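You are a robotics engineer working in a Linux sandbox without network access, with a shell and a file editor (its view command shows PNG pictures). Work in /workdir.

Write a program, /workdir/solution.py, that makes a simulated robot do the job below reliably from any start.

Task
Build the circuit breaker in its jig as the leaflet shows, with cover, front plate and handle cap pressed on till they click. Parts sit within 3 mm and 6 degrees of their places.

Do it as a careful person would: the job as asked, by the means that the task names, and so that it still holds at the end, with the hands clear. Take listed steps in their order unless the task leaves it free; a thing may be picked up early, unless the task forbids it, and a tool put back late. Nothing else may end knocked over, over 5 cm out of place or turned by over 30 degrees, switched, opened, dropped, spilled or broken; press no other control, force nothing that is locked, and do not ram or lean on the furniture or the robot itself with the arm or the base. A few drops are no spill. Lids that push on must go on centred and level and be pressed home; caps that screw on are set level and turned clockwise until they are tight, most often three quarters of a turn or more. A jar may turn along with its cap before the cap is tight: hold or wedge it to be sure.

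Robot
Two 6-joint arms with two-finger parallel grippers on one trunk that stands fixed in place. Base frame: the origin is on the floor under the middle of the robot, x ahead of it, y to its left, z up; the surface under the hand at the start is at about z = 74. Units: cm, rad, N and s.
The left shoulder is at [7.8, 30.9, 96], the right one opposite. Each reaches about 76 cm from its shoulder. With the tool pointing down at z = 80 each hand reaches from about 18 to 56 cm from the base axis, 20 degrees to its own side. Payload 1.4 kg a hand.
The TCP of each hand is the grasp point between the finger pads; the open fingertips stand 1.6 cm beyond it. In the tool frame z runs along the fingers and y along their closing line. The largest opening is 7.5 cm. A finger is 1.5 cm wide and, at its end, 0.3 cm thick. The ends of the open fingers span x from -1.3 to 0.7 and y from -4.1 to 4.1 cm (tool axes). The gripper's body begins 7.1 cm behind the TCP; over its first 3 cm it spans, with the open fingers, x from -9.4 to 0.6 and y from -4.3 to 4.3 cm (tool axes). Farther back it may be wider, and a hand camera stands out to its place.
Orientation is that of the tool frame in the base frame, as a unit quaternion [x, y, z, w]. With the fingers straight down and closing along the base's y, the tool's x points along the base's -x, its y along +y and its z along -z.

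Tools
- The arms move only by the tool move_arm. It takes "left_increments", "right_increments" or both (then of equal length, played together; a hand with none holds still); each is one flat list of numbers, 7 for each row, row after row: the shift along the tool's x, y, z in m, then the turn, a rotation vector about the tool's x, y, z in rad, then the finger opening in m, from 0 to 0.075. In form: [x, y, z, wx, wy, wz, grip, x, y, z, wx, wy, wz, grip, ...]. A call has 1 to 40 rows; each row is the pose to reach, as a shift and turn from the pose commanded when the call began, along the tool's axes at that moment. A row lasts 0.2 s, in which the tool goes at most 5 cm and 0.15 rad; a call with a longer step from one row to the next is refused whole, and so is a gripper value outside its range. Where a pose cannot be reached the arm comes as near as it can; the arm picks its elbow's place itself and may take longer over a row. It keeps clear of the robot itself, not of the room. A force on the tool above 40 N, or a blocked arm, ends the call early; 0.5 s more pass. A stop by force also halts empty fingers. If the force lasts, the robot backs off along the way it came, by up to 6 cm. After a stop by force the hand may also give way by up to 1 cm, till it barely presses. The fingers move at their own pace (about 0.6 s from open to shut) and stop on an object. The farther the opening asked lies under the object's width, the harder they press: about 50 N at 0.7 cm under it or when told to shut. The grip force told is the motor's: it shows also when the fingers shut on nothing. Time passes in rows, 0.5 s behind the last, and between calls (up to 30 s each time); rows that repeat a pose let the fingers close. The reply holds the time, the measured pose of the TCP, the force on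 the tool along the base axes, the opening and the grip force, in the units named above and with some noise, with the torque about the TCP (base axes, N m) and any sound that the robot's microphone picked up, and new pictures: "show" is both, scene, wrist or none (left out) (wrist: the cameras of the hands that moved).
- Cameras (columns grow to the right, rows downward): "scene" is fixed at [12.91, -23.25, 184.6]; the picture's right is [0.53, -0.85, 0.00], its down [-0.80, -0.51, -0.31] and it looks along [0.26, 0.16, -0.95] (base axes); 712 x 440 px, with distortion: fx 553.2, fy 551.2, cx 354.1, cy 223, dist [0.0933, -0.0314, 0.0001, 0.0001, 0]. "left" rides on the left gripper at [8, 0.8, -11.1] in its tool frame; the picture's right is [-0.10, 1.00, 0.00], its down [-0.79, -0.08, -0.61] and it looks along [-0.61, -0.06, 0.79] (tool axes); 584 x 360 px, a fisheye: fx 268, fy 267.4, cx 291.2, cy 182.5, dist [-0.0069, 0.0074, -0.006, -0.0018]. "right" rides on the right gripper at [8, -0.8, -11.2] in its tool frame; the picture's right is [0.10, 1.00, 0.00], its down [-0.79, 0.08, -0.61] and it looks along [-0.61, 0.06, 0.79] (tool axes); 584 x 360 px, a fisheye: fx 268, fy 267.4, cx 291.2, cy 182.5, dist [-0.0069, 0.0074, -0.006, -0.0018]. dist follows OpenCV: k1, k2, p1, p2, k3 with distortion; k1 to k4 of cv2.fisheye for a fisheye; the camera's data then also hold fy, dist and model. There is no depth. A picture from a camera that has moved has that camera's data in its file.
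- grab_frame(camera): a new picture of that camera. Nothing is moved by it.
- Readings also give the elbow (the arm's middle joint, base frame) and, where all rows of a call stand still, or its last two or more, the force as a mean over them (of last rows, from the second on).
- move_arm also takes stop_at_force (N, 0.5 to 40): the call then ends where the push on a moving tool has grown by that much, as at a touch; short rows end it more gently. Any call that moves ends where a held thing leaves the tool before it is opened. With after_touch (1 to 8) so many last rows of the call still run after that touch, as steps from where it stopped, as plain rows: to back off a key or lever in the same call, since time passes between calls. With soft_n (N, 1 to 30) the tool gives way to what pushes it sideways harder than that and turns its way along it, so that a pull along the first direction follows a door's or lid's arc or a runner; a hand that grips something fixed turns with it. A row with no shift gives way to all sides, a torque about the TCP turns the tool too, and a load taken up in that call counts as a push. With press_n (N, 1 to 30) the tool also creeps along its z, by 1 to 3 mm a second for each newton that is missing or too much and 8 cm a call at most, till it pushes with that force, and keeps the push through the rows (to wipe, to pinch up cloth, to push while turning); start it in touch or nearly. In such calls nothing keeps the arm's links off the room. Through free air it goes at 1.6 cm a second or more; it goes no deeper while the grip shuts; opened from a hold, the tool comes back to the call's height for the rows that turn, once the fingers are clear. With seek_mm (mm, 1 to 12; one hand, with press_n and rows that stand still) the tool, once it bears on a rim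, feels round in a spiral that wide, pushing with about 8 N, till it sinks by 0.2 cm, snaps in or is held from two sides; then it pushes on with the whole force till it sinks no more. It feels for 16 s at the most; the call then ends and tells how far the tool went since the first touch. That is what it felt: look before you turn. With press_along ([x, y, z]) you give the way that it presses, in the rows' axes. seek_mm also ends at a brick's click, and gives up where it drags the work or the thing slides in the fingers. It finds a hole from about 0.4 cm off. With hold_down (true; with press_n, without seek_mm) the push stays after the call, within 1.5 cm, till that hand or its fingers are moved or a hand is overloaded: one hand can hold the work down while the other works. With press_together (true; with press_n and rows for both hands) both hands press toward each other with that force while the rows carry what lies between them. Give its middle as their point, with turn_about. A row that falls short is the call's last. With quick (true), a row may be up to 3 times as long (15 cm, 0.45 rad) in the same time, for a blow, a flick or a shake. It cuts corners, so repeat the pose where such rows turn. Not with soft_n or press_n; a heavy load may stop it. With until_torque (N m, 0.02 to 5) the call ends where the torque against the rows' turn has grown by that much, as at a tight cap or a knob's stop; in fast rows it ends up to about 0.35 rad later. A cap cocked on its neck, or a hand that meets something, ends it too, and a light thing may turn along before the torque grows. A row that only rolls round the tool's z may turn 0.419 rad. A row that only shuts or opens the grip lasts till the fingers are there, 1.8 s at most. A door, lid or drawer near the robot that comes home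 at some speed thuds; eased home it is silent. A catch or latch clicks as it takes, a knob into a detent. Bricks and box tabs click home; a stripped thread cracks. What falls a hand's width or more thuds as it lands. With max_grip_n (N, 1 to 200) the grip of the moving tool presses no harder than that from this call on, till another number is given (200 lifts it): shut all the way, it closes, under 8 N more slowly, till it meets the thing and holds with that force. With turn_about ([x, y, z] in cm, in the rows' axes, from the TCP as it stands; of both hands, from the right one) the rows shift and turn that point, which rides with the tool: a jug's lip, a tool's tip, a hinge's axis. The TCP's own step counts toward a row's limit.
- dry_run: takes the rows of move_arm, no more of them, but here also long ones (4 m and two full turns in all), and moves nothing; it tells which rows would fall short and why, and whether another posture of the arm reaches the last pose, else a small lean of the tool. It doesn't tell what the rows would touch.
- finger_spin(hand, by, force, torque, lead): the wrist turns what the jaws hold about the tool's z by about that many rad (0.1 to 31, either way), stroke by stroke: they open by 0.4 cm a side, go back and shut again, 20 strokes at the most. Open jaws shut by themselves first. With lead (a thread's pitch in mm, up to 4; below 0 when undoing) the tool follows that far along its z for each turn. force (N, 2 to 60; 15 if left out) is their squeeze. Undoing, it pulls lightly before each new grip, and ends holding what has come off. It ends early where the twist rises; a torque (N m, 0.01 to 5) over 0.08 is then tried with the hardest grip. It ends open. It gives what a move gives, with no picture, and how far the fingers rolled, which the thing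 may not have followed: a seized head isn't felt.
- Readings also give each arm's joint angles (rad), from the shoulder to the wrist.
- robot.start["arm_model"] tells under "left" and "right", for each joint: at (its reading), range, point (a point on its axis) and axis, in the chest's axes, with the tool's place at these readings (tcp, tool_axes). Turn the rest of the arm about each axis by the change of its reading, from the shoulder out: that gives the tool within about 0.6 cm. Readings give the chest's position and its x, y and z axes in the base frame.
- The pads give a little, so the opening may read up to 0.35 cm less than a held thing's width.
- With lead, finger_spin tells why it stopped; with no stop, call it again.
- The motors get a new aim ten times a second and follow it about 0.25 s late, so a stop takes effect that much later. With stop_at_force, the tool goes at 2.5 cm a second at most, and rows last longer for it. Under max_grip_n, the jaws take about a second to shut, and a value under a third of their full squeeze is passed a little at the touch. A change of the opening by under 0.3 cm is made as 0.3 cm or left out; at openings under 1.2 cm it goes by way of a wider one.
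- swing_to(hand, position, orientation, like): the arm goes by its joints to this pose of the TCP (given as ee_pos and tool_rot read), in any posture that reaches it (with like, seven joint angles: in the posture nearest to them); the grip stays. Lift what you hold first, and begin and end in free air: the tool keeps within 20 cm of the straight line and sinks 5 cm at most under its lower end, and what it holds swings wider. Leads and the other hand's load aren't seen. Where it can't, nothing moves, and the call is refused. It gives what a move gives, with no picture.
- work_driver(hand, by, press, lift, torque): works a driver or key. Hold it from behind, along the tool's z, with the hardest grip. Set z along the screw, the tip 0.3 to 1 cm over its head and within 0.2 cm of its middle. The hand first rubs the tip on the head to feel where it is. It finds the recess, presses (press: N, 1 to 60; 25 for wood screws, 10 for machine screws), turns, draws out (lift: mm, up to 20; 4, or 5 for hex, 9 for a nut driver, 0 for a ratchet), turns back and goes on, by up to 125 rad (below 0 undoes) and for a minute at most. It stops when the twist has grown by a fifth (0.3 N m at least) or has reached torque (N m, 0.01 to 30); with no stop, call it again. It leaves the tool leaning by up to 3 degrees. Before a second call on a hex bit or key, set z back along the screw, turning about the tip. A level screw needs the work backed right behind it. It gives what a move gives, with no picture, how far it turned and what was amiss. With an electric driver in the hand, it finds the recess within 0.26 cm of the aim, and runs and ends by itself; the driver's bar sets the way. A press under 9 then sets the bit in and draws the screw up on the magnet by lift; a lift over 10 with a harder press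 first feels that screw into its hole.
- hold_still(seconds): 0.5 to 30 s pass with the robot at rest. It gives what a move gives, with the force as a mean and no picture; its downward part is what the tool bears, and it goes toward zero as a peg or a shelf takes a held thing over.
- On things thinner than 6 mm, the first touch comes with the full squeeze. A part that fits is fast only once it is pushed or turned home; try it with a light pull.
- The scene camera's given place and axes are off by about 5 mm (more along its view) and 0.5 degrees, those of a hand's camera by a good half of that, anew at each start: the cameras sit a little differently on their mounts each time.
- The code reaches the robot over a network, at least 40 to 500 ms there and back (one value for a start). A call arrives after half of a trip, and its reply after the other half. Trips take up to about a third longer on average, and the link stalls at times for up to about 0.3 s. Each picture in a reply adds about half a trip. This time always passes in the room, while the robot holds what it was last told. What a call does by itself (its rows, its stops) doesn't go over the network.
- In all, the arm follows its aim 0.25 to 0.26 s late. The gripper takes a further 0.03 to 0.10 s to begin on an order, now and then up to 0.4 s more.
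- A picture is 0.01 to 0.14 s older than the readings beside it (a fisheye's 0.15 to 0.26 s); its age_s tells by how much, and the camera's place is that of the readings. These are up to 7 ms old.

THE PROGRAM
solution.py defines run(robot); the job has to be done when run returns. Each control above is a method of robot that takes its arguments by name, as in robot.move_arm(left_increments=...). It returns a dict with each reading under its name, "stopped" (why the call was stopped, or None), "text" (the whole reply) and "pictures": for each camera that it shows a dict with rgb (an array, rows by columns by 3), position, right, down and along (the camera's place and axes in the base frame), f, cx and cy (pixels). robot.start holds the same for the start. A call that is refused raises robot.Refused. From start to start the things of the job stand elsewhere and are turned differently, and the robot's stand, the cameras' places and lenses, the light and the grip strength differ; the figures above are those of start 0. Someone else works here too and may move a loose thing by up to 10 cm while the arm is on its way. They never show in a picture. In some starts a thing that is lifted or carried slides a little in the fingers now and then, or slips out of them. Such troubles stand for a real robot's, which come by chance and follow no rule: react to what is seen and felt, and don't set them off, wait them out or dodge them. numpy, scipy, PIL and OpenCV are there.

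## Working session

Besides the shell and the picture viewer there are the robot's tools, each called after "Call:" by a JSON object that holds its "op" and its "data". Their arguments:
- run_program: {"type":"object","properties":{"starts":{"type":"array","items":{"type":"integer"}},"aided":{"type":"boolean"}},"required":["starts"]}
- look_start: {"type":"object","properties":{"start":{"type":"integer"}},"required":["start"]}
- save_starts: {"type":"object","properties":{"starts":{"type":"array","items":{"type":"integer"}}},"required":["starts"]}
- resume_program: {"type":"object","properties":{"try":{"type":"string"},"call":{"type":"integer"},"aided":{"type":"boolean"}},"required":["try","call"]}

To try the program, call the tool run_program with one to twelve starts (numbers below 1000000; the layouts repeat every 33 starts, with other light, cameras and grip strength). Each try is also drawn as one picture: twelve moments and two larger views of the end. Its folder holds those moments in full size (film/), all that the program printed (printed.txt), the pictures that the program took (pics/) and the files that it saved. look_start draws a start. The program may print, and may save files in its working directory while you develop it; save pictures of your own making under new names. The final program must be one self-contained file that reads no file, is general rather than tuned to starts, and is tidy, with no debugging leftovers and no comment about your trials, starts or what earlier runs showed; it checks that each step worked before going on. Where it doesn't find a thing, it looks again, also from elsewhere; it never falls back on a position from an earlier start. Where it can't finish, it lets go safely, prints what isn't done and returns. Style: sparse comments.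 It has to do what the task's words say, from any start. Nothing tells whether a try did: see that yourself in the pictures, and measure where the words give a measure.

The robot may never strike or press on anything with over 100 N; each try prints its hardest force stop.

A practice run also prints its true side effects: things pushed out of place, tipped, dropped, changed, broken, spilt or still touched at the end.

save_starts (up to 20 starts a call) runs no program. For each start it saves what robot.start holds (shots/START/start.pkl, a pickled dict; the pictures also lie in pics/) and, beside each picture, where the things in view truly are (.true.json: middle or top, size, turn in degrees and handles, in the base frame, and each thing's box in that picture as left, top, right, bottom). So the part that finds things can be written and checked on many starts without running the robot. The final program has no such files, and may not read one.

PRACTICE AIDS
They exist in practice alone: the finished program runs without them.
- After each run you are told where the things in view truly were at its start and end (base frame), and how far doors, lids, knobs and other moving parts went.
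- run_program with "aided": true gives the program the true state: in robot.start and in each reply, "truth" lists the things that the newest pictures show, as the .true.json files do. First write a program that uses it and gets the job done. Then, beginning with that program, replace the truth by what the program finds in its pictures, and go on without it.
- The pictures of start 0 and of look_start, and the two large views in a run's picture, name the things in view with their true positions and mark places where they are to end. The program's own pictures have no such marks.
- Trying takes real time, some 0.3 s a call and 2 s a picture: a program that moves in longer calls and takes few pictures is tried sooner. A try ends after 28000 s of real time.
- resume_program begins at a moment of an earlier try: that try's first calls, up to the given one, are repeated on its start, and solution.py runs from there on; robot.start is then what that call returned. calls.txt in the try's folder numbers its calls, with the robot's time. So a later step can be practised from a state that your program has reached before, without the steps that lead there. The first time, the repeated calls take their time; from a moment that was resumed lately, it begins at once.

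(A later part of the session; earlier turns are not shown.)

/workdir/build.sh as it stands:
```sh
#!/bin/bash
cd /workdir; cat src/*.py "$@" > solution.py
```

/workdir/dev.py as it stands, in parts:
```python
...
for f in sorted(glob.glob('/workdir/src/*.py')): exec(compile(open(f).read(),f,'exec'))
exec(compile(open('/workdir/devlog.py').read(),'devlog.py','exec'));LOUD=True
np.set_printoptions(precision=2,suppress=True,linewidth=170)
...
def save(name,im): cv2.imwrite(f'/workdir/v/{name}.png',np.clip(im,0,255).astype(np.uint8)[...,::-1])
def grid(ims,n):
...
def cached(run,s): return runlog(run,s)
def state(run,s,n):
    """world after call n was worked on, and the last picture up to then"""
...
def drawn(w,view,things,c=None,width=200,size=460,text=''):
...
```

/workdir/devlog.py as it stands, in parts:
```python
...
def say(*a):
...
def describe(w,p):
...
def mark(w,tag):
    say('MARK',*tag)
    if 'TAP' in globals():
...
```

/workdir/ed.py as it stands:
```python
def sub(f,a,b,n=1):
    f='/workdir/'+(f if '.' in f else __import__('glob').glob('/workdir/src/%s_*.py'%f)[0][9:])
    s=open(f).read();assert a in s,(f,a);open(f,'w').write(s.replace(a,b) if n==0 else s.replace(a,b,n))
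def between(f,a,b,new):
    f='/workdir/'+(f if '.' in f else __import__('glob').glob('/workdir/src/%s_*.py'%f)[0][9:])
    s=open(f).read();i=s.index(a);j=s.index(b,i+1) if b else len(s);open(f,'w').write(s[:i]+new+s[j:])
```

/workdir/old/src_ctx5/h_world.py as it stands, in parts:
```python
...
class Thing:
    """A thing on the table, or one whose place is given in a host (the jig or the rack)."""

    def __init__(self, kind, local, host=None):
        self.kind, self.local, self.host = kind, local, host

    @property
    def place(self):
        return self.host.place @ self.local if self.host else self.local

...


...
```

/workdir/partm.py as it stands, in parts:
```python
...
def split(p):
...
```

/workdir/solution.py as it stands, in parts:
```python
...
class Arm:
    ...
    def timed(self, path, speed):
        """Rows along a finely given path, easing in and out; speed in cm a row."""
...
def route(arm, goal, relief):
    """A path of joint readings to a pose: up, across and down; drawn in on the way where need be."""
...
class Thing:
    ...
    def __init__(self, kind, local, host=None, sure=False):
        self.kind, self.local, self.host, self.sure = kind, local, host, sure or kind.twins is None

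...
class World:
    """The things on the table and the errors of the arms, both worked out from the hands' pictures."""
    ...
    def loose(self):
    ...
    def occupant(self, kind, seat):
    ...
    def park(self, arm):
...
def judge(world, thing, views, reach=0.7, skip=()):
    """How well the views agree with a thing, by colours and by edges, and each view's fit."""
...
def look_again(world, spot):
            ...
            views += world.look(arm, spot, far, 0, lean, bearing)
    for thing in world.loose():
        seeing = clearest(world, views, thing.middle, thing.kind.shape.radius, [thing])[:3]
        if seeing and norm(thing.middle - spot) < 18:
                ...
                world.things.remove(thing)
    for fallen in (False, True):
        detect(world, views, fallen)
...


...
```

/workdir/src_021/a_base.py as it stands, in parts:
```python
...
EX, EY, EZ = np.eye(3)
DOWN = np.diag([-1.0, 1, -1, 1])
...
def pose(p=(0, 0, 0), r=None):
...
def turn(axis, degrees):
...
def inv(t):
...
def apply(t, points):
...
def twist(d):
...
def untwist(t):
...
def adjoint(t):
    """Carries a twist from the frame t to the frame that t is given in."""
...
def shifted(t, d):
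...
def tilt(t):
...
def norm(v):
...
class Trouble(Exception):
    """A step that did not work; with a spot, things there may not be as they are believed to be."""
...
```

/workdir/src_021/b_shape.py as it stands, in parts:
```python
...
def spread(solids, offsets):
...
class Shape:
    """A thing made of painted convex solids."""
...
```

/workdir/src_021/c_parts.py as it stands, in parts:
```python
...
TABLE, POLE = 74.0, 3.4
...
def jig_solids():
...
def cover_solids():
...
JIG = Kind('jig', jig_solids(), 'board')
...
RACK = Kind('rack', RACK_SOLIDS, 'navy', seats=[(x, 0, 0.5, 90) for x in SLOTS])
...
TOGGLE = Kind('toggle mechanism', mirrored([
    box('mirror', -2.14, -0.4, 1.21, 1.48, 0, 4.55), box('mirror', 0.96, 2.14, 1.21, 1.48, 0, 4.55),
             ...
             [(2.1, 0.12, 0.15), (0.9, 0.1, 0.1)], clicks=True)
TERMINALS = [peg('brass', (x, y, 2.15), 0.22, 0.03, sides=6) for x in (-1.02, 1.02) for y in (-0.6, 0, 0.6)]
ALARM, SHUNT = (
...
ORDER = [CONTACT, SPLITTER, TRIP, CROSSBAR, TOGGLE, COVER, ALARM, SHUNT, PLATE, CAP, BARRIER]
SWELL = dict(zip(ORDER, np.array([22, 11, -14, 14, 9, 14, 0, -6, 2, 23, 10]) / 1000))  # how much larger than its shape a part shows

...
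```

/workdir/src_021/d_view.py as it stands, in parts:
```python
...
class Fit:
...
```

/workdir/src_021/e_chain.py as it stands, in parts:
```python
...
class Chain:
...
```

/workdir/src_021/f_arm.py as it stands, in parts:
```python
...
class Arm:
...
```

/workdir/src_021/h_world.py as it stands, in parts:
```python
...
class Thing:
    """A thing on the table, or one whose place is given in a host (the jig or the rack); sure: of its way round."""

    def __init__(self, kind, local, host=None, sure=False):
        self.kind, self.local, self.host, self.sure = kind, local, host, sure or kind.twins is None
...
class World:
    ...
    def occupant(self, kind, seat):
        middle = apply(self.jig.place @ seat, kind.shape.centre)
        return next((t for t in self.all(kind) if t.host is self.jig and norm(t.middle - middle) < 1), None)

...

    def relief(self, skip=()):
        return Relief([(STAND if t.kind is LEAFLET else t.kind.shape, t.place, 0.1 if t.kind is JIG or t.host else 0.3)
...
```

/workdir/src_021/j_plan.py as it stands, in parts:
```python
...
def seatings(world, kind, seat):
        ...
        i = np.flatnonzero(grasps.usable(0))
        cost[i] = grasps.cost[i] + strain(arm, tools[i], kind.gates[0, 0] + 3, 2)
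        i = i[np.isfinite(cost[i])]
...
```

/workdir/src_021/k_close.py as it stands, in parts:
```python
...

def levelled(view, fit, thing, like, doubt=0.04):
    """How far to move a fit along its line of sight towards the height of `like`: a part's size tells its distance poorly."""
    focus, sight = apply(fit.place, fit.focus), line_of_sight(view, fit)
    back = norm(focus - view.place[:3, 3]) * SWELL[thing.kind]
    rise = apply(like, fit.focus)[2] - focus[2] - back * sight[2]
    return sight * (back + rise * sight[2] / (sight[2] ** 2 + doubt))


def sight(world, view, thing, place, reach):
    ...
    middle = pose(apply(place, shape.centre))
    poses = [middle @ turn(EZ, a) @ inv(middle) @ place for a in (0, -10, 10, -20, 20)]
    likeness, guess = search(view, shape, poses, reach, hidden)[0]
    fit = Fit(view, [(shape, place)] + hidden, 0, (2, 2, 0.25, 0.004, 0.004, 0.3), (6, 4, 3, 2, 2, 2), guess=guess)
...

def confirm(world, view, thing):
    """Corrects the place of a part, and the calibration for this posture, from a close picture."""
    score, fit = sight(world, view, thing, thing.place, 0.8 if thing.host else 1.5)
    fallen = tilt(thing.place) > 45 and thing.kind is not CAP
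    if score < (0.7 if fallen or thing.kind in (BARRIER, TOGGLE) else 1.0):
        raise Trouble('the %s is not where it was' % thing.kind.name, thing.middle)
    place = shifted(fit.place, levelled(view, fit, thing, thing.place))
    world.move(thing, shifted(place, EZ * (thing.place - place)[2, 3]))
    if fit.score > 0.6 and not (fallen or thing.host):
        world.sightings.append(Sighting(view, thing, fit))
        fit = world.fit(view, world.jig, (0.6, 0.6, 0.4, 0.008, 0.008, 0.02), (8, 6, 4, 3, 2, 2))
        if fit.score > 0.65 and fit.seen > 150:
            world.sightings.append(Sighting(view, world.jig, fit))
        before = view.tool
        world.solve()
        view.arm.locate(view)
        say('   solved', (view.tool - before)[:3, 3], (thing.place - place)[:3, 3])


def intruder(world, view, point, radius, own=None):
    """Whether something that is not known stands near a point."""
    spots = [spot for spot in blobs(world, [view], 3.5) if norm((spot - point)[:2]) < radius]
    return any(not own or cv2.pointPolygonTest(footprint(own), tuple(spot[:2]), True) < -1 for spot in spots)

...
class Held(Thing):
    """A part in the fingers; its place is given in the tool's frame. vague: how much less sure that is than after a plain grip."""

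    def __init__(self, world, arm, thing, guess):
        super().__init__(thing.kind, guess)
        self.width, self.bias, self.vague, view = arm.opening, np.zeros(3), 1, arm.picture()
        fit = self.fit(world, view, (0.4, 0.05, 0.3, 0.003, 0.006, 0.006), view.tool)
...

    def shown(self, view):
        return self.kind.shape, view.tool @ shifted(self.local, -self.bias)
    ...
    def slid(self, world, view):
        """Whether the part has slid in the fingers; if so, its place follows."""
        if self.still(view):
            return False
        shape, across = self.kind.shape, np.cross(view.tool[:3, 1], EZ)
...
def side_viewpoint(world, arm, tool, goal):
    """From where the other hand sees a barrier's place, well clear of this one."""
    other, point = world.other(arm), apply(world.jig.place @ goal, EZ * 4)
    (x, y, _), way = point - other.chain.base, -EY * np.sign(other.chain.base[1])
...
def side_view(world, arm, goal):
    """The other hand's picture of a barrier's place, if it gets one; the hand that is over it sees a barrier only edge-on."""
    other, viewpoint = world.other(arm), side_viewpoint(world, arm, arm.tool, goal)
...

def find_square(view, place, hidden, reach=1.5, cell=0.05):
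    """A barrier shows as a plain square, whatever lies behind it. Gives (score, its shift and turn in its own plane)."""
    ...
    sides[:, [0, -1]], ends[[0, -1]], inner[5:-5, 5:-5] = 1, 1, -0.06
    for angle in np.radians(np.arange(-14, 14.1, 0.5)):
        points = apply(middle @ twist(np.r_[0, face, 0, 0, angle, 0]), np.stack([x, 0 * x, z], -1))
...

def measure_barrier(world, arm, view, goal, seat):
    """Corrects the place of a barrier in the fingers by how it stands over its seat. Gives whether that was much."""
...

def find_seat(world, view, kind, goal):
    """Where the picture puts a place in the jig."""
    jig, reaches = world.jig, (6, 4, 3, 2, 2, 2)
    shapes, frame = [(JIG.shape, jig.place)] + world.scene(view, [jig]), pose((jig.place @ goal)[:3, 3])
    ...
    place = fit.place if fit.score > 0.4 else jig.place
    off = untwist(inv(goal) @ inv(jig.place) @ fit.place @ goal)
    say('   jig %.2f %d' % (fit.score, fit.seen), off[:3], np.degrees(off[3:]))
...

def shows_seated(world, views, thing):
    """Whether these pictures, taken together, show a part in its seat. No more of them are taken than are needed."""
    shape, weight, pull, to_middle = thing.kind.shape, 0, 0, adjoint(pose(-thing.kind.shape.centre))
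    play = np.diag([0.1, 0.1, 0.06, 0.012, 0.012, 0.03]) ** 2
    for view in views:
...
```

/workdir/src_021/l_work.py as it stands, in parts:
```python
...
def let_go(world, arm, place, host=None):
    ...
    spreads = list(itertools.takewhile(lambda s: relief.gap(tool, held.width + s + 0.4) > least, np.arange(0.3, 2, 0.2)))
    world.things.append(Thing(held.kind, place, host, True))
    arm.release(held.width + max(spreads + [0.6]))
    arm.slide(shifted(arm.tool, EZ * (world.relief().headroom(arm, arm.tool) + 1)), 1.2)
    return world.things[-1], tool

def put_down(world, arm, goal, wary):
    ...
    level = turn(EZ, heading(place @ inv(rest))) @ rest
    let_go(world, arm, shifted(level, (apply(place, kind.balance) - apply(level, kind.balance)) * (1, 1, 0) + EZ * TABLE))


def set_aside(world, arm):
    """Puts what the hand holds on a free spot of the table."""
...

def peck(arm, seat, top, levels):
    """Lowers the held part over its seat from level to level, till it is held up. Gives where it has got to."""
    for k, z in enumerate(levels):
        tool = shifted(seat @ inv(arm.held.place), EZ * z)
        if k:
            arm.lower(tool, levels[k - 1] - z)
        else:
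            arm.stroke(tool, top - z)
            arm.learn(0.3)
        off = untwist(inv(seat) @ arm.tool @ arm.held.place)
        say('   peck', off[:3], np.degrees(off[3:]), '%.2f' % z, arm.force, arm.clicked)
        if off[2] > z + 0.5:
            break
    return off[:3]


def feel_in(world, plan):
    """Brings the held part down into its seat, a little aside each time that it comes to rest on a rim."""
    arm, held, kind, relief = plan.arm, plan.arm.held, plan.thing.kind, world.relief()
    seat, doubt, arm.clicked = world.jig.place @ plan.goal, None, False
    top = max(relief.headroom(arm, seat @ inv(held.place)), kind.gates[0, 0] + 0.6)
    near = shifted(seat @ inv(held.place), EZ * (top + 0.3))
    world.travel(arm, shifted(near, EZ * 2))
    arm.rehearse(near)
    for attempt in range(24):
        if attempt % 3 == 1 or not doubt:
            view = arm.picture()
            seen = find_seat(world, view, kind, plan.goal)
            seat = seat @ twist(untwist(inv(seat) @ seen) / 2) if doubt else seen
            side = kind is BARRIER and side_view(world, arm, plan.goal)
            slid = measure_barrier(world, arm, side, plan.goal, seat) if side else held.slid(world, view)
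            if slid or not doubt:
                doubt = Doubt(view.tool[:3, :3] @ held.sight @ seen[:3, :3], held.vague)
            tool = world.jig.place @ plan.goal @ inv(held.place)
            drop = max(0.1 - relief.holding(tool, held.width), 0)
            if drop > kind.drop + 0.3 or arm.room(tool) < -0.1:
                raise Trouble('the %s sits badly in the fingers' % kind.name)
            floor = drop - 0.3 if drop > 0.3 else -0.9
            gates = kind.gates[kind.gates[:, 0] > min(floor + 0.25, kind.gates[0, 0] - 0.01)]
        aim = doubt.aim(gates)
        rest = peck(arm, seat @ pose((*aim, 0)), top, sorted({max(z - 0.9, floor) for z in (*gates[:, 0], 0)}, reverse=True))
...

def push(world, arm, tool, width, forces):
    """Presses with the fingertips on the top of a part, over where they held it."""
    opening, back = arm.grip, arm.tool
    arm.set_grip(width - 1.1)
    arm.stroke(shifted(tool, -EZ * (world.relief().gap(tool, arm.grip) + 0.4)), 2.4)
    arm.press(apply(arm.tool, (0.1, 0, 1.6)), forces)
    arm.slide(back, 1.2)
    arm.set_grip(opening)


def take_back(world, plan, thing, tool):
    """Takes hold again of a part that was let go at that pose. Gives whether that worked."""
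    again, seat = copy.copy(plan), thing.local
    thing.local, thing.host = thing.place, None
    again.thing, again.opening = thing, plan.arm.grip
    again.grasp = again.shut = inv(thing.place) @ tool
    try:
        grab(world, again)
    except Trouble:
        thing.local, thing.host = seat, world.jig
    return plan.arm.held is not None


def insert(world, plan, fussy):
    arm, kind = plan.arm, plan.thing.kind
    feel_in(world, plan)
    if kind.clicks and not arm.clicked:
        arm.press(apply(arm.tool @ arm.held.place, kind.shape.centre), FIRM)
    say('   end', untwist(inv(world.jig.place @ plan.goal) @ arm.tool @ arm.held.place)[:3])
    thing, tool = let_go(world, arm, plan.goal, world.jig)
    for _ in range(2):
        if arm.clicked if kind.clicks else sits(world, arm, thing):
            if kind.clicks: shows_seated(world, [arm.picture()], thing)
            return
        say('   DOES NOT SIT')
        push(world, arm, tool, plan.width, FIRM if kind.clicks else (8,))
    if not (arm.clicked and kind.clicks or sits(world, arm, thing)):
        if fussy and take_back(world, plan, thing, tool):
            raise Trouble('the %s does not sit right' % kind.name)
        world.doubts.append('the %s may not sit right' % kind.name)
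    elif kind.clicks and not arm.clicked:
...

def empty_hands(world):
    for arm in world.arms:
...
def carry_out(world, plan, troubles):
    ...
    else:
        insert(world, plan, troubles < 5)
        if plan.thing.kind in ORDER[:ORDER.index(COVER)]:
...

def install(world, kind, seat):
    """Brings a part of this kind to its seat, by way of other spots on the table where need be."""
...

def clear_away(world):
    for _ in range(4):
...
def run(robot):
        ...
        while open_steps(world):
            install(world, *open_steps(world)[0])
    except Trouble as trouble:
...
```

```bash
cd /workdir && cat > p1.py <<'E'
from ed import *
sub('c',"TERMINALS = [","CLOSED = Shape(jig_solids() + spread(cover_solids(), [COVER.seats[0][:3, 3]]))\nTERMINALS = [")
sub('k','''def levelled(view, fit, thing, like, doubt=0.04):
    """How far to move a fit along its line of sight towards the height of `like`: a part's size tells its distance poorly."""
    focus, sight = apply(fit.place, fit.focus), line_of_sight(view, fit)
    back = norm(focus - view.place[:3, 3]) * SWELL[thing.kind]
    rise = apply(like, fit.focus)[2] - focus[2] - back * sight[2]
    return sight * (back + rise * sight[2] / (sight[2] ** 2 + doubt))
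''','''def levelled(view, fit, thing, doubt=0.04):
    """How far to move a fit along its line of sight towards the thing's height: a part's size tells its distance poorly."""
    focus, sight = apply(fit.place, fit.focus), line_of_sight(view, fit)
    back = norm(focus - view.place[:3, 3]) * SWELL.get(thing.kind, 0)
    rise = apply(thing.place, fit.focus)[2] - focus[2] - back * sight[2]
    return sight * (back + rise * sight[2] / (sight[2] ** 2 + doubt + (tilt(view.tool @ DOWN) / 70) ** 2))
''')
between('k','def confirm(','def intruder(','''def confirm(world, view, thing):
    """Corrects the place of a part, and the calibration for this posture, from a close picture. A barrier goes by its slot."""
    thing = thing.host or thing
    fallen = tilt(thing.place) > 45 and thing.kind is not CAP
    if thing.kind is not JIG:
        score, fit = sight(world, view, thing, thing.place, 0.5 if thing.kind is RACK else 1.5)
        if score < (0.7 if fallen or thing.kind in (BARRIER, TOGGLE, RACK) else 1.0):
            raise Trouble('the %s is not where it was' % thing.kind.name, thing.middle)
        place = shifted(fit.place, levelled(view, fit, thing))
        world.move(thing, shifted(place, EZ * (thing.place - place)[2, 3]))
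        if fit.score < 0.6 or fallen:
            return
        world.sightings.append(Sighting(view, thing, fit))
    fit = Fit(view, world.case(view), 0, (0.6, 0.6, 0.4, 0.008, 0.008, 0.02), (8, 6, 4, 3, 2, 2))
    if fit.score > 0.65 and fit.seen > 150:
        world.sightings.append(Sighting(view, world.jig, fit))
    before, place = view.tool, thing.place
    world.solve()
    view.arm.locate(view)
    say('   solved', (view.tool - before)[:3, 3], (thing.place - place)[:3, 3])


''')
sub('k',"for a in (0, -10, 10, -20, 20)]\n    likeness","for a in (0, -10, 10, -20, 20)[:1 if thing.kind is RACK else 5]]\n    likeness")
sub('h',"    def relief(self",'''    def case(self, view):
        """The scene with the jig first, and the cover as a piece of it once that is on."""
        covers = [t for t in self.all(COVER) if t.host and t.sure]
        return [(CLOSED if covers else JIG.shape, self.jig.place)] + self.scene(view, [self.jig, *covers])

    def relief(self''')
between('k','''        self.width, self.bias, self.vague, view''','    def shown(','''        self.width, self.vague, ahead = arm.opening, 1, apply(guess, thing.kind.shape.centre) - arm.eye[:3, 3]
        self.bias, self.sight = ahead * SWELL[thing.kind], ahead / norm(ahead)
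        if thing.kind is not BARRIER:
            view = arm.picture()
            fit = self.fit(world, view, (0.4, 0.05, 0.3, 0.003, 0.006, 0.006), view.tool)
            self.bias = levelled(view, fit, thing, 0.35) @ view.tool[:3, :3]
            change = untwist(inv(guess) @ shifted(inv(view.tool) @ fit.place, self.bias))
            self.local = guess @ twist(change * np.clip(fit.score / 0.3 - 1, 0, 1))
            self.remember(view, fit)
            off = untwist(self.local @ inv(guess))
            say('   held %.2f' % fit.score, off[:3], np.degrees(off[3:]), 'bias %.2f' % self.bias[2])

''')
sub('k',"        if self.still(view):\n","        if self.kind is BARRIER or self.still(view):\n")
sub('k','''"""From where the other hand sees a barrier's place, well clear of this one."""
    other, point = world.other(arm), apply(world.jig.place @ goal, EZ * 4)''','''"""From where the other hand sees a place in the jig from the side, well clear of this one."""
    other, point = world.other(arm), apply(world.jig.place @ goal, EZ * 5)''')
sub('k','''"""The other hand's picture of a barrier's place, if it gets one; the hand that is over it sees a barrier only edge-on."""''','''"""The other hand's picture of a place in the jig, if it gets one."""''')
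sub('k',"def find_square(view, place, hidden, reach=1.5, cell=0.05):","def find_square(view, place, hidden, reach, angles, cell=0.05):")
sub('k',"np.radians(np.arange(-14, 14.1, 0.5)):","np.radians(angles):")
between('k','def measure_barrier(','def find_seat(','''def measure_held(world, arm, view, goal, seat):
    """Corrects the place of a part in the fingers by how the side view shows it over its seat. Gives whether that was much."""
    held, middle = arm.held, pose(arm.held.kind.shape.centre)
    place, hidden = find_seat(world, view, held.kind, goal) @ inv(seat) @ arm.tool @ held.place, world.scene(view)
    if held.kind is BARRIER:
        score, change = find_square(view, place, hidden, 0.8, np.arange(-6, 6.1, 0.5))
        if score < 0.5 or np.abs(change[[0, 2, 4]] / (0.8, 0.8, 0.1)).max() > 0.9:
            change = find_square(view, place, hidden, 2.2, np.arange(-36, 37, 2), 0.1)[1]
            score, more = find_square(view, place @ middle @ twist(change) @ inv(middle), hidden, 0.3, np.arange(-2, 2.1, 0.5))
            change = untwist(twist(change) @ twist(more))
    else:
        fit = Fit(view, [(held.kind.shape, place)] + hidden, 0, (0.4, 0.1, 0.2, 0.003, 0.02, 0.006), (8, 6, 4, 3, 2, 2))
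        score, change = fit.score - 0.1, untwist(inv(place @ middle) @ fit.place @ middle) * (1, 0, 0.5, 0, 1, 0)
    say('   side %.2f' % score, change[:3], np.degrees(change[3:]))
    if score < 0.45:
        held.vague = 2
        return False
    before, held.local, held.vague = held.local, held.local @ middle @ twist(change) @ inv(middle), 1
    held.bias = held.bias + apply(held.local, middle[:3, 3]) - apply(before, middle[:3, 3])
    held.sight = (view.place[:3, 2] * 0.3) @ arm.tool[:3, :3]
    return norm(change * (1, 1, 0.5, 0, 2.8, 0)) > 0.25


def barrier_sits(world, view, thing):
    seat = find_seat(world, view, BARRIER, thing.local)
    score, off = find_square(view, seat, world.scene(view, [thing]), 1.2, np.arange(-12, 12.1))
    say('   side sits %.2f' % score, off[:3], np.degrees(off[3:]))
    return score > 0.3 and norm(off[:3]) < 0.35 and abs(off[4]) < 0.1


''')
between('k','''    jig, reaches = world.jig, (6''','''    off = untwist(inv(goal) @ inv(jig.place)''','''    jig, reaches, shapes = world.jig, (6, 4, 3, 2, 2, 2), world.case(view)
    frame = pose((jig.place @ goal)[:3, 3])
    fit = Fit(view, shapes, 0, (0.3, 0.3, 0.2, 0.004, 0.004, 0.008), reaches, frame)
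    for step in (0.5, 1, 1.5):
        if fit.score < 0.66 - step / 8 and fit.seen > 80:
            fit = max([fit] + [Fit(view, shapes, 0, (0.6, 0.6, 0.3, 0.006, 0.006, 0.012), reaches, frame, shifted(jig.place, step * d))
                               for d in (EX, -EX, EY, -EY)], key=lambda f: f.score * (f.seen > 80))
    if fit.score > 0.65 and fit.seen > 80:
        world.sightings.append(Sighting(view, jig, fit))
    place = fit.place if fit.score > 0.4 and fit.seen > 40 else jig.place
''')
sub('k',"    play = np.diag([0.1, 0.1, 0.06, 0.012, 0.012, 0.03]) ** 2","    play = np.diag([0.1, 0.1, 0.06, *[0.035 if thing.kind is BARRIER else 0.012] * 2, 0.03]) ** 2")
E
python3 p1.py && ./py <<'E'
import dev;dev.LOUD=False
import re
# own-view and side-view jig fits with the composite, and rack fits, on logged barrier steps
for s in (8,16,21,25,6):
    L=open('runs/021_start%d/say.txt'%s).read().split('\n');n0=[int(l.split()[0]) for l in L if 'phase barrier [' in l][0]
    out=[];rk=[]
    for l in L:
        if not l or int(l.split()[0])<n0: continue
        n=int(l.split()[0]);w_=l.split()
        if w_[1]=='jig' and int(w_[3])<120 and len(out)<6:
            w,v=state(21,s,n);seat=BARRIER.seats[int(np.argmin([norm((w.jig.place@t)[:2,3]-v.tool[:2,3]) for t in BARRIER.seats]))]
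            f=Fit(v,w.case(v),0,(0.3,0.3,0.2,0.004,0.004,0.008),(6,4,3,2,2,2),pose((w.jig.place@seat)[:3,3]))
            out.append('%d %s/%s y%s -> %.2f/%d %s'%(n,w_[2],w_[3],re.findall(r'\[([^\]]*)\]',l)[0].split()[1],f.score,f.seen,(f.place@seat-w.jig.place@seat)[:3,3]))
        if w_[1]=='sight' and len(rk)<4:
            w,v=state(21,s,n-1);v=state(21,s,n)[1];r=w.all(RACK)[0]
            if norm(v.tool[:2,3]-r.middle[:2])<12:
                sc,f=sight(w,v,r,r.place,0.5);rk.append('%d rack %.2f %.2f/%d %s lev %s'%(n,sc,f.score,f.seen,(f.place-r.place)[:3,3],levelled(v,f,r)))
    print(s,*out,*rk,sep='\n  ');cached.cache_clear()
E
```

```text
8
  418 0.00/0 y-0. -> 0.96/193 [-0.07 -0.02 -0.06]
  430 0.70/35 y0.25 -> 0.84/436 [ 0.15  0.24 -0.09]
  439 0.81/31 y-0.16 -> 0.89/291 [-0.09 -0.02 -0.17]
  443 0.00/0 y0. -> 0.62/117 [-0.14 -0.02 -0.06]
  451 1.00/27 y1.24 -> 0.71/106 [ 0.08  0.01 -0.1 ]
  459 0.96/22 y0.16 -> 0.73/128 [-0.17  0.07 -0.08]
  412 rack 1.30 0.72/318 [-0.12 -0.14  0.1 ] lev [-0.01  0.06 -0.05]
  433 rack 1.47 0.72/381 [-0.11 -0.21  0.14] lev [ 0.    0.09 -0.09]
  514 rack 1.76 0.73/385 [-0.06  0.03  0.22] lev [ 0.04 -0.08 -0.2 ]
  535 rack 1.91 0.74/470 [-0.06  0.03  0.19] lev [ 0.01 -0.09 -0.18]
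16
  513 0.81/20 y-0.12 -> 0.90/252 [ 0.01 -0.09  0.06]
  519 0.76/12 y-0.09 -> 0.98/260 [ 0.03 -0.08  0.05]
  525 0.68/12 y-0.11 -> 0.97/275 [ 0.01 -0.11  0.03]
  531 0.70/13 y-0.11 -> 0.97/277 [ 0.03 -0.1   0.04]
  537 0.71/10 y-0.09 -> 0.98/272 [ 0.02 -0.1   0.04]
  543 0.60/12 y-0.1 -> 0.97/273 [ 0.02 -0.11  0.04]
  507 rack 0.99 0.52/303 [0.33 0.   0.09] lev [ 0.01  0.06 -0.05]
21
  424 0.55/12 y-0.11 -> 0.76/219 [ 0.04 -0.12  0.04]
  428 0.61/27 y-1.46 -> 0.49/79 [-0.05 -0.07 -0.  ]
  433 0.47/31 y-0.81 -> 0.36/80 [-0.09 -0.12  0.04]
  439 0.61/14 y-0.07 -> 0.73/198 [ 0.05 -0.1   0.03]
  463 0.70/17 y-0.14 -> 0.81/247 [-0.07 -0.1   0.11]
  467 0.00/0 y0. -> 0.52/117 [-0.02 -0.   -0.06]
  418 rack 1.20 0.63/346 [-0.18 -0.41  0.04] lev [ 0.    0.02 -0.02]
  455 rack 1.48 0.77/366 [-0.07 -0.32  0.19] lev [-0.02  0.12 -0.1 ]
  663 rack 1.67 0.75/407 [-0.06 -0.11  0.22] lev [ 0.01 -0.1  -0.2 ]
  684 rack 1.73 0.73/490 [-0.08 -0.1   0.23] lev [-0.02 -0.14 -0.2 ]
25
  472 0.90/27 y-0.4 -> 0.99/252 [-0.07 -0.04  0.03]
  476 0.00/0 y0. -> 0.87/123 [-0.09 -0.07 -0.  ]
  482 0.00/0 y0. -> 0.90/122 [-0.09 -0.05 -0.01]
  493 0.70/38 y0.16 -> 0.84/445 [0.15 0.15 0.09]
  514 0.91/49 y-0.02 -> 0.95/353 [-0.07 -0.06  0.05]
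  518 0.82/27 y-0.08 -> 0.83/235 [-0.06 -0.09 -0.02]
  464 rack 1.37 0.81/301 [ 0.22 -0.17  0.15] lev [-0.01  0.1  -0.09]
  508 rack 1.48 0.79/359 [ 0.24 -0.14  0.13] lev [ 0.01  0.09 -0.09]
  532 rack 1.74 0.76/358 [0.26 0.09 0.29] lev [ 0.05 -0.11 -0.27]
  553 rack 1.87 0.73/407 [0.27 0.05 0.27] lev [ 0.01 -0.1  -0.26]
6
  438 0.91/40 y-0.09 -> 0.95/319 [ 0.02 -0.05 -0.03]
  442 0.95/21 y-0.09 -> 0.79/169 [-0.03 -0.11 -0.02]
  447 0.95/21 y-0.09 -> 0.80/167 [-0.02 -0.09  0.01]
  452 0.95/18 y-0.12 -> 0.79/160 [-0.02 -0.14 -0.02]
  472 0.00/0 y0. -> 0.94/231 [ 0.03 -0.08 -0.02]
  432 rack 1.41 0.69/332 [-0.04 -0.17  0.06] lev [ 0.01  0.04 -0.04]
  466 rack 1.53 0.68/389 [-0.03 -0.21  0.09] lev [-0.    0.05 -0.05]
  484 rack 1.69 0.86/330 [-0.09 -0.07  0.52] lev [-0.07 -0.05 -0.42]
  507 rack 1.71 0.65/430 [-0.08  0.07  0.1 ] lev [-0.01 -0.04 -0.02]
```

```bash
cd /workdir && python3 - <<'E'
from ed import *
sub('c',"SWELL = dict(zip(ORDER, np.array([22, 11, -14, 14, 9, 14, 0, -6, 2, 23, 10]) / 1000))  # how much larger than its shape a part shows","SWELL = dict(zip(ORDER + [RACK], np.array([22, 11, -14, 14, 9, 14, 0, -6, 2, 23, 10, 10]) / 1000))  # how much larger each shows")
E
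./py <<'E'
import dev;dev.LOUD=False
ims=[]
for s,n in ((16,507),(21,418),(6,484)):
    w,v=state(21,s,n-1);v=state(21,s,n)[1];r=w.all(RACK)[0]
    sc,f=sight(w,v,r,r.place,0.5);r.local=f.place
    ims.append(drawn(w,v,[r]+w.all(BARRIER),None,260,520,text='%d %.2f'%(s,f.score)));cached.cache_clear()
save('a',grid(ims,3))
E
```

```text
(no output)
```

View /workdir/v/a.png

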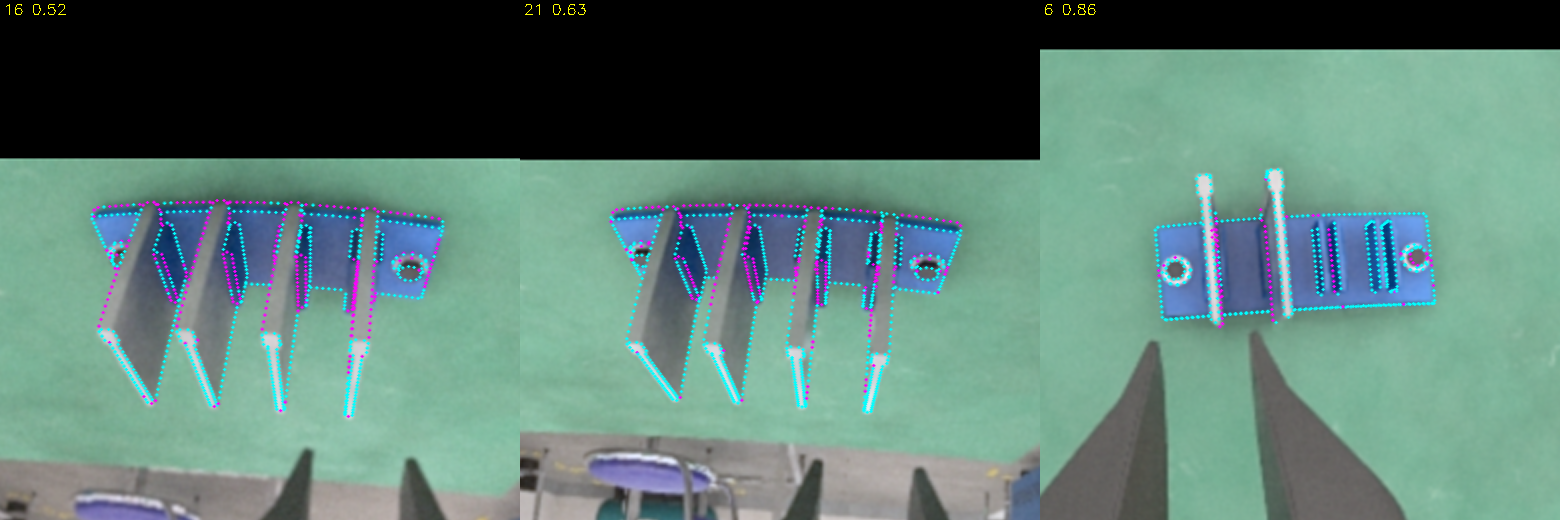

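```bash
cd /workdir && cat > p2.py <<'E'
from ed import *
sub('h','''    """A thing on the table, or one whose place is given in a host (the jig or the rack); sure: of its way round."""

''','''    """A thing on the table, or one whose place is given in a host (the jig or the rack).

    sure: of its way round. home: whether it sits in its host as it should; None while that is not known.
    """

    home = True

''')
sub('h',"if t.host and t.sure]","if t.host and t.home]")
sub('h',"if t.host is self.jig and norm(t.middle - middle) < 1), None)","if t.host is self.jig and t.home and norm(t.middle - middle) < 1), None)")
sub('k','''given in the tool's frame. vague: how much less sure that is than after a plain grip."""''','''given in the tool's frame.

    vague, deep: how much less sure that is than after a plain grip, all round and along the camera's line of sight.
    """''')
sub('k','''        self.width, self.vague, ahead = arm.opening, 1, apply(guess, thing.kind.shape.centre) - arm.eye[:3, 3]
''','''        self.width, self.troubles, ahead = arm.opening, 0, apply(guess, thing.kind.shape.centre) - arm.eye[:3, 3]
        self.vague, self.deep = 1, 2.5 if thing.kind is BARRIER else 1 + (tilt(arm.tool @ DOWN) / 40) ** 2
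''')
sub('k','def measure_held(world, arm, view, goal, seat):','def measure_held(world, arm, view, goal, seat, least):')
sub('k','Gives whether that was much."""\n    held','Gives whether it has."""\n    held')
between('k','    if score < 0.45:\n        held.vague','def barrier_sits(','''    if score < 0.45 or norm(change * (1, 1, 0.5, 0, 2.8, 0)) < least:
        return False
    held.local, held.deep = held.local @ middle @ twist(change) @ inv(middle), 0.6
    held.bias = held.bias + held.local[:3, :3] @ change[:3]
    return True


''')
between('k','def shows_seated(',None,'''def whereabouts(world, views, thing):
    """Whether these pictures together show a part in its seat, and where in the jig, if at all. No more are taken than needed."""
    shape, middle, place, weight, pull = thing.kind.shape, pose(thing.kind.shape.centre), None, 0, 0
    play = np.diag([0.1, 0.1, 0.06, *[0.035 if thing.kind is BARRIER else 0.012] * 2, 0.03]) ** 2
    for view in views:
        seat, hidden = find_seat(world, view, thing.kind, thing.local), world.scene(view, [thing])
        fit = Fit(view, [(shape, seat)] + hidden, 0, (0.3, 0.3, 0.3, 0.05, 0.05, 0.05), (8, 6, 4, 3, 2, 2))
        if fit.score < 0.45 and fit.seen > 20:
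            poses = [seat @ middle @ turn(axis, a) @ inv(middle) for axis in (EX, EY, EZ) for a in (-16, -6, 6, 16)]
            fit = max([fit] + [Fit(view, [(shape, seat)] + hidden, 0, (1, 1, 1, 0.2, 0.2, 0.2), (6, 4, 3, 2, 2, 2), guess=guess)
                               for _, guess in search(view, shape, poses, 2.5)[:3]], key=lambda f: f.score * (f.seen > 20))
        say('   sits %.2f %d' % (fit.score, fit.seen))
        if fit.score > 0.45:
            sighting, to_middle = Sighting(view, thing, fit), adjoint(inv(middle))
            sure = np.linalg.inv(to_middle @ np.linalg.inv(sighting.white.T @ sighting.white) @ to_middle.T + play / 2)
            weight, pull = weight + sure, pull + sure @ to_middle @ (untwist(inv(seat) @ view.place @ inv(sighting.back)) + sighting.pull)
            off = np.linalg.solve(weight, pull)
            misfit = off @ np.linalg.solve(np.linalg.inv(weight) + play / 2, off)
            say('   off', off[:3], np.degrees(off[3:]), 'misfit %.1f' % misfit)
            if misfit < 12:
                return True, thing.local @ twist(np.clip(off, -0.12, 0.12) * (1, 1, 0, 0, 0, 1))
            place = thing.local @ middle @ twist(off) @ inv(middle)
    return False, place


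def views_round(world, arms, thing):
    for arm, bearing in itertools.product(arms, (0, 70, -70)):
        views = world.look(arm, thing.middle, 20, 0, 20, bearing)
        yield from clearest(world, views, thing.middle + EZ * thing.kind.shape.centre[2], 1, [thing])


def sits(world, arm, thing):
    """The whereabouts of a part that this hand has let go, as seen from over it or else from farther off."""
    side = thing.kind is BARRIER and side_view(world, arm, thing.local)
    if side and barrier_sits(world, side, thing):
        return True, thing.local
    return whereabouts(world, itertools.chain([] if side else [arm.picture()], views_round(world, [arm], thing)), thing)


def recheck(world, thing):
    """Finds out whether a part is home or lies near its seat; if it is not to be seen there, it is forgotten."""
    home, place = whereabouts(world, views_round(world, world.nearest_arms(thing.middle), thing), thing)
    if place is None:
        world.things.remove(thing)
        raise Trouble('the %s is not in its place' % thing.kind.name, thing.middle)
    thing.home, thing.local = home and not thing.kind.clicks, place


def check_neighbours(world, arm):
    """Casts doubt on the parts that were fitted before and no longer show where they should."""
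    view = arm.latest
    jig = find_seat(world, view, JIG, np.eye(4))
    for thing in [t for t in world.things[:-1] if t.host is world.jig]:
        fit = Fit(view, [(thing.kind.shape, jig @ thing.local)] + world.scene(view, [thing]), 0,
                  (0.1, 0.1, 0.03, 0.003, 0.003, 0.02), (4, 3, 2, 2))
        if fit.seen > 60 and fit.score < 0.3:
            say('   GONE?', thing.kind.name, thing.local[:3, 3], '%.2f %d' % (fit.score, fit.seen))
            thing.home = None
''')
sub('l','''    world.things.append(Thing(held.kind, place, host, True))
''','''    thing = Thing(held.kind, place, host, True)
    thing.home = True if not host or held.kind.clicks and arm.clicked else None
    world.things.append(thing)
''')
sub('l',"    return world.things[-1], tool","    return thing, tool")
sub('l','''    let_go(world, arm, shifted(level, (apply(place, kind.balance) - apply(level, kind.balance)) * (1, 1, 0) + EZ * TABLE))
''','''    let_go(world, arm, shifted(level, (apply(place, kind.balance) - apply(level, kind.balance)) * (1, 1, 0) + EZ * TABLE))
    if kind is BARRIER:
        look_again(world, middle)
''')
between('l','def peck(','def push(','''def peck(arm, seat, top, levels):
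    """Lowers the held part over its seat from level to level, till it is held up. Gives where it has got to."""
    levels = np.hstack([levels[0]] + [np.linspace(a, b, int((a - b) / 1.2) + 2)[1:] for a, b in zip(levels, levels[1:])])
    for k, z in enumerate(levels):
        tool = shifted(seat @ inv(arm.held.place), EZ * z)
        if k:
            arm.lower(tool, levels[k - 1] - z)
        else:
            arm.stroke(tool, top - z)
            arm.learn(0.3)
        off = untwist(inv(seat) @ arm.tool @ arm.held.place)
        say('   peck', off[:3], np.degrees(off[3:]), '%.2f' % z, arm.force, arm.clicked)
        if off[2] > z + 0.5:
            break
    return off[:3]


def feel_in(world, plan):
    """Brings the held part down into its seat, a little aside each time that it comes to rest on a rim."""
    arm, held, kind, relief = plan.arm, plan.arm.held, plan.thing.kind, world.relief()
    seat, doubt, arm.clicked = world.jig.place @ plan.goal, None, False
    tool = seat @ inv(held.place)
    top = max(relief.headroom(arm, tool), kind.gates[0, 0] + 0.6)
    edge_on = kind is BARRIER or abs(tool[0, :3] @ held.sight) > 0.85
    world.travel(arm, shifted(tool, EZ * (top + 2.3)))
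    arm.rehearse(shifted(tool, EZ * (top + 0.3)))
    for attempt in range(24):
        moved = not doubt
        if attempt % 3 == 1 or not doubt:
            view = arm.picture()
            seen = find_seat(world, view, kind, plan.goal)
            seat = seat @ twist(untwist(inv(seat) @ seen) / 2) if doubt else seen
            moved |= held.slid(world, view)
        if edge_on and (moved or kind is BARRIER):
            arm.slide(shifted(arm.tool, EZ * (max(top + 1.5, 5.5) - (arm.tool @ held.place - seat)[2, 3])), 1.5)
            side = side_view(world, arm, plan.goal)
            moved |= bool(side) and measure_held(world, arm, side, plan.goal, seat, 0 if moved else 0.2)
        if moved:
            tool = world.jig.place @ plan.goal @ inv(held.place)
            doubt = Doubt(held.deep * held.sight @ held.place[:3, :3], held.vague)
            drop = max(0.1 - relief.holding(tool, held.width), 0)
            if drop > max(kind.drop + 0.3, kind.gates[-1, 0] / 2) or arm.room(tool) < -0.1:
                raise Trouble('the %s sits badly in the fingers' % kind.name)
            top = max(relief.headroom(arm, tool), kind.gates[0, 0] + 0.6)
            floor = drop - 0.3 if drop > 0.3 else -0.9
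            gates = kind.gates[kind.gates[:, 0] > min(floor + 0.25, kind.gates[0, 0] - 0.01)]
        aim = doubt.aim(gates)
        rest = peck(arm, seat @ pose((*aim, 0)), top, sorted({max(z - 0.9, floor) for z in (*gates[:, 0], 0)}, reverse=True))
        chance = doubt.through(rest + (*aim, 0), gates, -9 if drop else 0, max(drop, 0.3 * kind.clicks))
        say('   aim', aim, 'through %.2f drop %.2f' % (chance, drop))
        if chance > max(0.9 - 0.1 * attempt, 0.5) or arm.clicked and kind.clicks:
            return
    raise Trouble('the %s does not go in' % kind.name)


''')
between('l','def push(','def empty_hands(','''def push(world, arm, tool, width, forces):
    """Presses with the fingertips on the top of a part, over where they held it."""
    opening, back = arm.grip, arm.tool
    arm.set_grip(width - 1.1)
    arm.stroke(shifted(tool, -EZ * (world.relief().gap(tool, arm.grip) + 0.4)), 2.4)
    arm.press(apply(arm.tool, (0.1, 0, 1.6)), forces)
    arm.slide(back, 1.2)
    arm.set_grip(opening)


def take_back(world, plan, thing, place, grasp):
    """Takes hold again of a part that lies askew in its seat."""
    again = copy.copy(plan)
    again.thing, again.opening, again.grasp, again.shut = thing, plan.arm.grip, grasp, grasp
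    seat, thing.local = thing.local, place
    try:
        grab(world, again)
    finally:
        thing.local = seat


def settle(world, plan, thing, tool, fussy):
    """Sees to it that a part which was let go at that pose is home."""
    arm, kind, back, opening = plan.arm, thing.kind, plan.arm.tool, plan.arm.grip
    for pushes in range(3):
        home, place = sits(world, arm, thing)
        if home and not kind.clicks:
            thing.local = place
            return
        say('   DOES NOT SIT')
        off = np.full(6, 9) if place is None else np.abs(untwist(inv(thing.local) @ place))
        if (off > (1.2, 1.2, 3, 0.3, 0.3, 0.3)).any():
            raise Trouble('the %s is not in its place' % kind.name)
        if norm(arm.tool - back) > 1:
            world.travel(arm, shifted(back, EZ * 2), opening)
            arm.slide(back)
        if pushes == 2 or off[:2].max() > 0.5:
            break
        push(world, arm, tool, plan.width, FIRM if kind.clicks else (8,))
        if kind.clicks and arm.clicked:
            return
    if fussy:
        take_back(world, plan, thing, place, inv(thing.place) @ tool)
        raise Trouble('the %s does not sit right' % kind.name)
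    world.doubts.append('the %s may not be home' % kind.name)


def insert(world, plan, fussy):
    arm, held, kind, seat = plan.arm, plan.arm.held, plan.thing.kind, world.jig.place @ plan.goal
    try:
        feel_in(world, plan)
    except Trouble:
        if not arm.held and norm((arm.tool @ held.place - seat)[:2, 3]) < 4:
            world.things.append(Thing(kind, plan.goal, world.jig, True))
            world.things[-1].home = None
        raise
    if kind.clicks and not arm.clicked:
        arm.press(apply(arm.tool @ held.place, kind.shape.centre), FIRM)
        if not arm.clicked and norm((arm.tool @ held.place - seat)[:3, 3]) > 0.8:
            raise Trouble('the %s does not click' % kind.name)
    say('   end', untwist(inv(seat) @ arm.tool @ held.place)[:3])
    thing, tool = let_go(world, arm, plan.goal, world.jig)
    if not thing.home:
        settle(world, plan, thing, tool, fussy)
        thing.home = True


''')
between('l','def install(','def clear_away(','''def put_right(world):
    """Looks after the parts in the jig that may not be home, and takes out one that is not. Gives that move."""
    for thing in [t for t in world.things if t.home is None]:
        recheck(world, thing)
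    for thing in [t for t in world.things if not t.home]:
        plan = relay(world, thing, rest=rest_of(thing.kind, thing.place))
        if np.isinf(plan.cost):
            raise Trouble('the %s lies askew in the jig, out of reach of the fingers' % thing.kind.name)
        thing.home = None
        return plan


def advance(world):
    """Brings the next part to its seat, by way of other spots on the table where need be."""
    troubles, spot, plan, left = 0, None, None, len(open_steps(world))
    for _ in range(18):
        try:
            if spot is not None:
                look_again(world, spot)
                spot = None
            mark(world, troubles)
            if not any(arm.held and arm.held.kind is BARRIER and arm.held.troubles < 2 for arm in world.arms):
                plan = None
                empty_hands(world)
                world.solve(1)
                plan = put_right(world)
                if not plan and len(open_steps(world)) < left:
                    return
                plan = plan or next_move(world, *open_steps(world)[0])
            say(plan.thing.kind.name, (plan.onward or plan).goal[:3, 3], describe(world, plan))
            carry_out(world, plan, troubles)
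        except Trouble as trouble:
            say('TROUBLE', trouble)
            troubles, spot = troubles + 1, trouble.spot
            if troubles > 8:
                raise
            if plan:
                plan.shun()
            for arm in world.arms:
                if arm.held:
                    arm.held.troubles += 1
    raise Trouble('a part cannot be brought to its place')


''')
sub('l',"            install(world, *open_steps(world)[0])","            advance(world)")
sub('l',"troubles < 5)","troubles < 6)")
sub('j',"strain(arm, tools[i], kind.gates[0, 0] + 3, 2)","strain(arm, tools[i], kind.gates[0, 0] + 3, 5 if kind.clicks else 2)")
sub('devlog.py',"say('MARK',*tag)","say('MARK',tag)")
E
python3 p2.py && grep -n "shows_seated\|measure_barrier\|levelled(" src/*.py && sed -n '/^def next_move/,/^def put_right/p' src/l_work.py
```

```text
src/k_close.py:10:def levelled(view, fit, thing, doubt=0.04):
src/k_close.py:37:        place = shifted(fit.place, levelled(view, fit, thing))
src/k_close.py:153:            self.bias = levelled(view, fit, thing, 0.35) @ view.tool[:3, :3]
def next_move(world, kind, seat):
    things = [t for t in world.all(kind) if t.host is not world.jig]
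    if not things:
        look_everywhere(world)
        raise Trouble('no %s is to be seen' % kind.name)
    for thing in things:
        if not thing.sure:
            examine(world, thing)
    return plan_move(world, things, seat)


def carry_out(world, plan, troubles):
    """Does what is left to do of a plan."""
    if not any(arm.held for arm in world.arms):
        fetch(world, plan, troubles < 2)
    if plan.onward and plan.arm.held:
        hand_over(world, plan)
    plan = plan.onward or plan
    if plan.drop is None:
        put_down(world, plan.arm, plan.goal, troubles < 2)
    else:
        insert(world, plan, troubles < 6)
        if plan.thing.kind in ORDER[:ORDER.index(COVER)]:
            check_neighbours(world, plan.arm)


def put_right(world):
```

```bash
cd /workdir && cat > p3.py <<'E'
from ed import *
sub('h',"        self.kind, self.local, self.host, self.sure = kind, local, host, sure or kind.twins is None","        self.kind, self.local, self.seat, self.host, self.sure = kind, local, local, host, sure or kind.twins is None")
sub('k',"seat, hidden = find_seat(world, view, thing.kind, thing.local), world","seat, hidden = find_seat(world, view, thing.kind, thing.seat), world")
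sub('k',"return True, thing.local @ twist(np.clip","return True, thing.seat @ twist(np.clip")
sub('k','''            place = thing.local @ middle @ twist(off) @ inv(middle)
    return False, place''','''            place = thing.seat @ middle @ twist(off) @ inv(middle)
    return place is not None and norm(off[:3]) < 0.2 and norm(off[3:]) < 0.07, place''')
between('k','''    for thing in world.loose():
        seeing''','    for fallen in (False, True):','''    for thing in [t for t in world.things if t.kind in ORDER and t.host is not world.jig]:
        seeing = clearest(world, views, thing.middle, thing.kind.shape.radius, [thing])[:3]
        if seeing and norm(thing.middle - spot) < 18:
            score, fits = judge(world, thing, seeing, 1.0)
            say('   still there?', thing.kind.name, thing.middle, '%.2f' % score, np.array([fit.score for fit in fits]))
            if max(fit.score for fit in fits) < 0.4 if thing.host else score < 1.0 or norm((thing.middle - spot)[:2]) < 1:
                world.things.remove(thing)
''')
E
python3 p3.py; cat > only.py <<'E'

def open_steps(world):
    return [(BARRIER, seat) for seat in BARRIER.seats if not world.all(JIG) or not world.occupant(BARRIER, seat)]
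_travel=World.travel;DROPS=[0]
def _drop(world,arm,goal,*a):
    if arm.held and arm.held.width<1 and norm((arm.tool[:3,3]-world.all(RACK)[0].middle)[:2])<9 and arm.tool[2,3]<84:
        DROPS[0]+=1
        if DROPS[0] in (1,3):
            rng=np.random.default_rng(int(world.jig.middle[0]*1e6)+DROPS[0])
            world.park(world.other(arm));rows=arm.timed(route(arm,goal,world.relief()),4.0);k=int(rng.integers(3,7))
            arm.play(rows[:k-2]);arm.held=None;arm.play(rows[k-2:k+1],3.0);say('DROPPED',k,arm.tool[:3,3])
            raise Trouble('the phase barrier slipped out of the fingers',arm.tool[:3,3])
    _travel(world,arm,goal,*a)
World.travel=_drop
E
./build.sh only.py devlog.py && python3 -c "import ast;ast.parse(open('/workdir/solution.py').read())" && sed -n 1,12p runs/019_start4/calls.txt | cut -c1-150 | head -3; grep -n "left the tool" runs/019_start4/say.txt | cut -c1-200; df -h /workdir | tail -1
```

```text
1 3.1 s move_arm
2 7.2 s move_arm
3 7.5 s grab_frame
/dev/vda        252G  8.2G   73G  11% /
```

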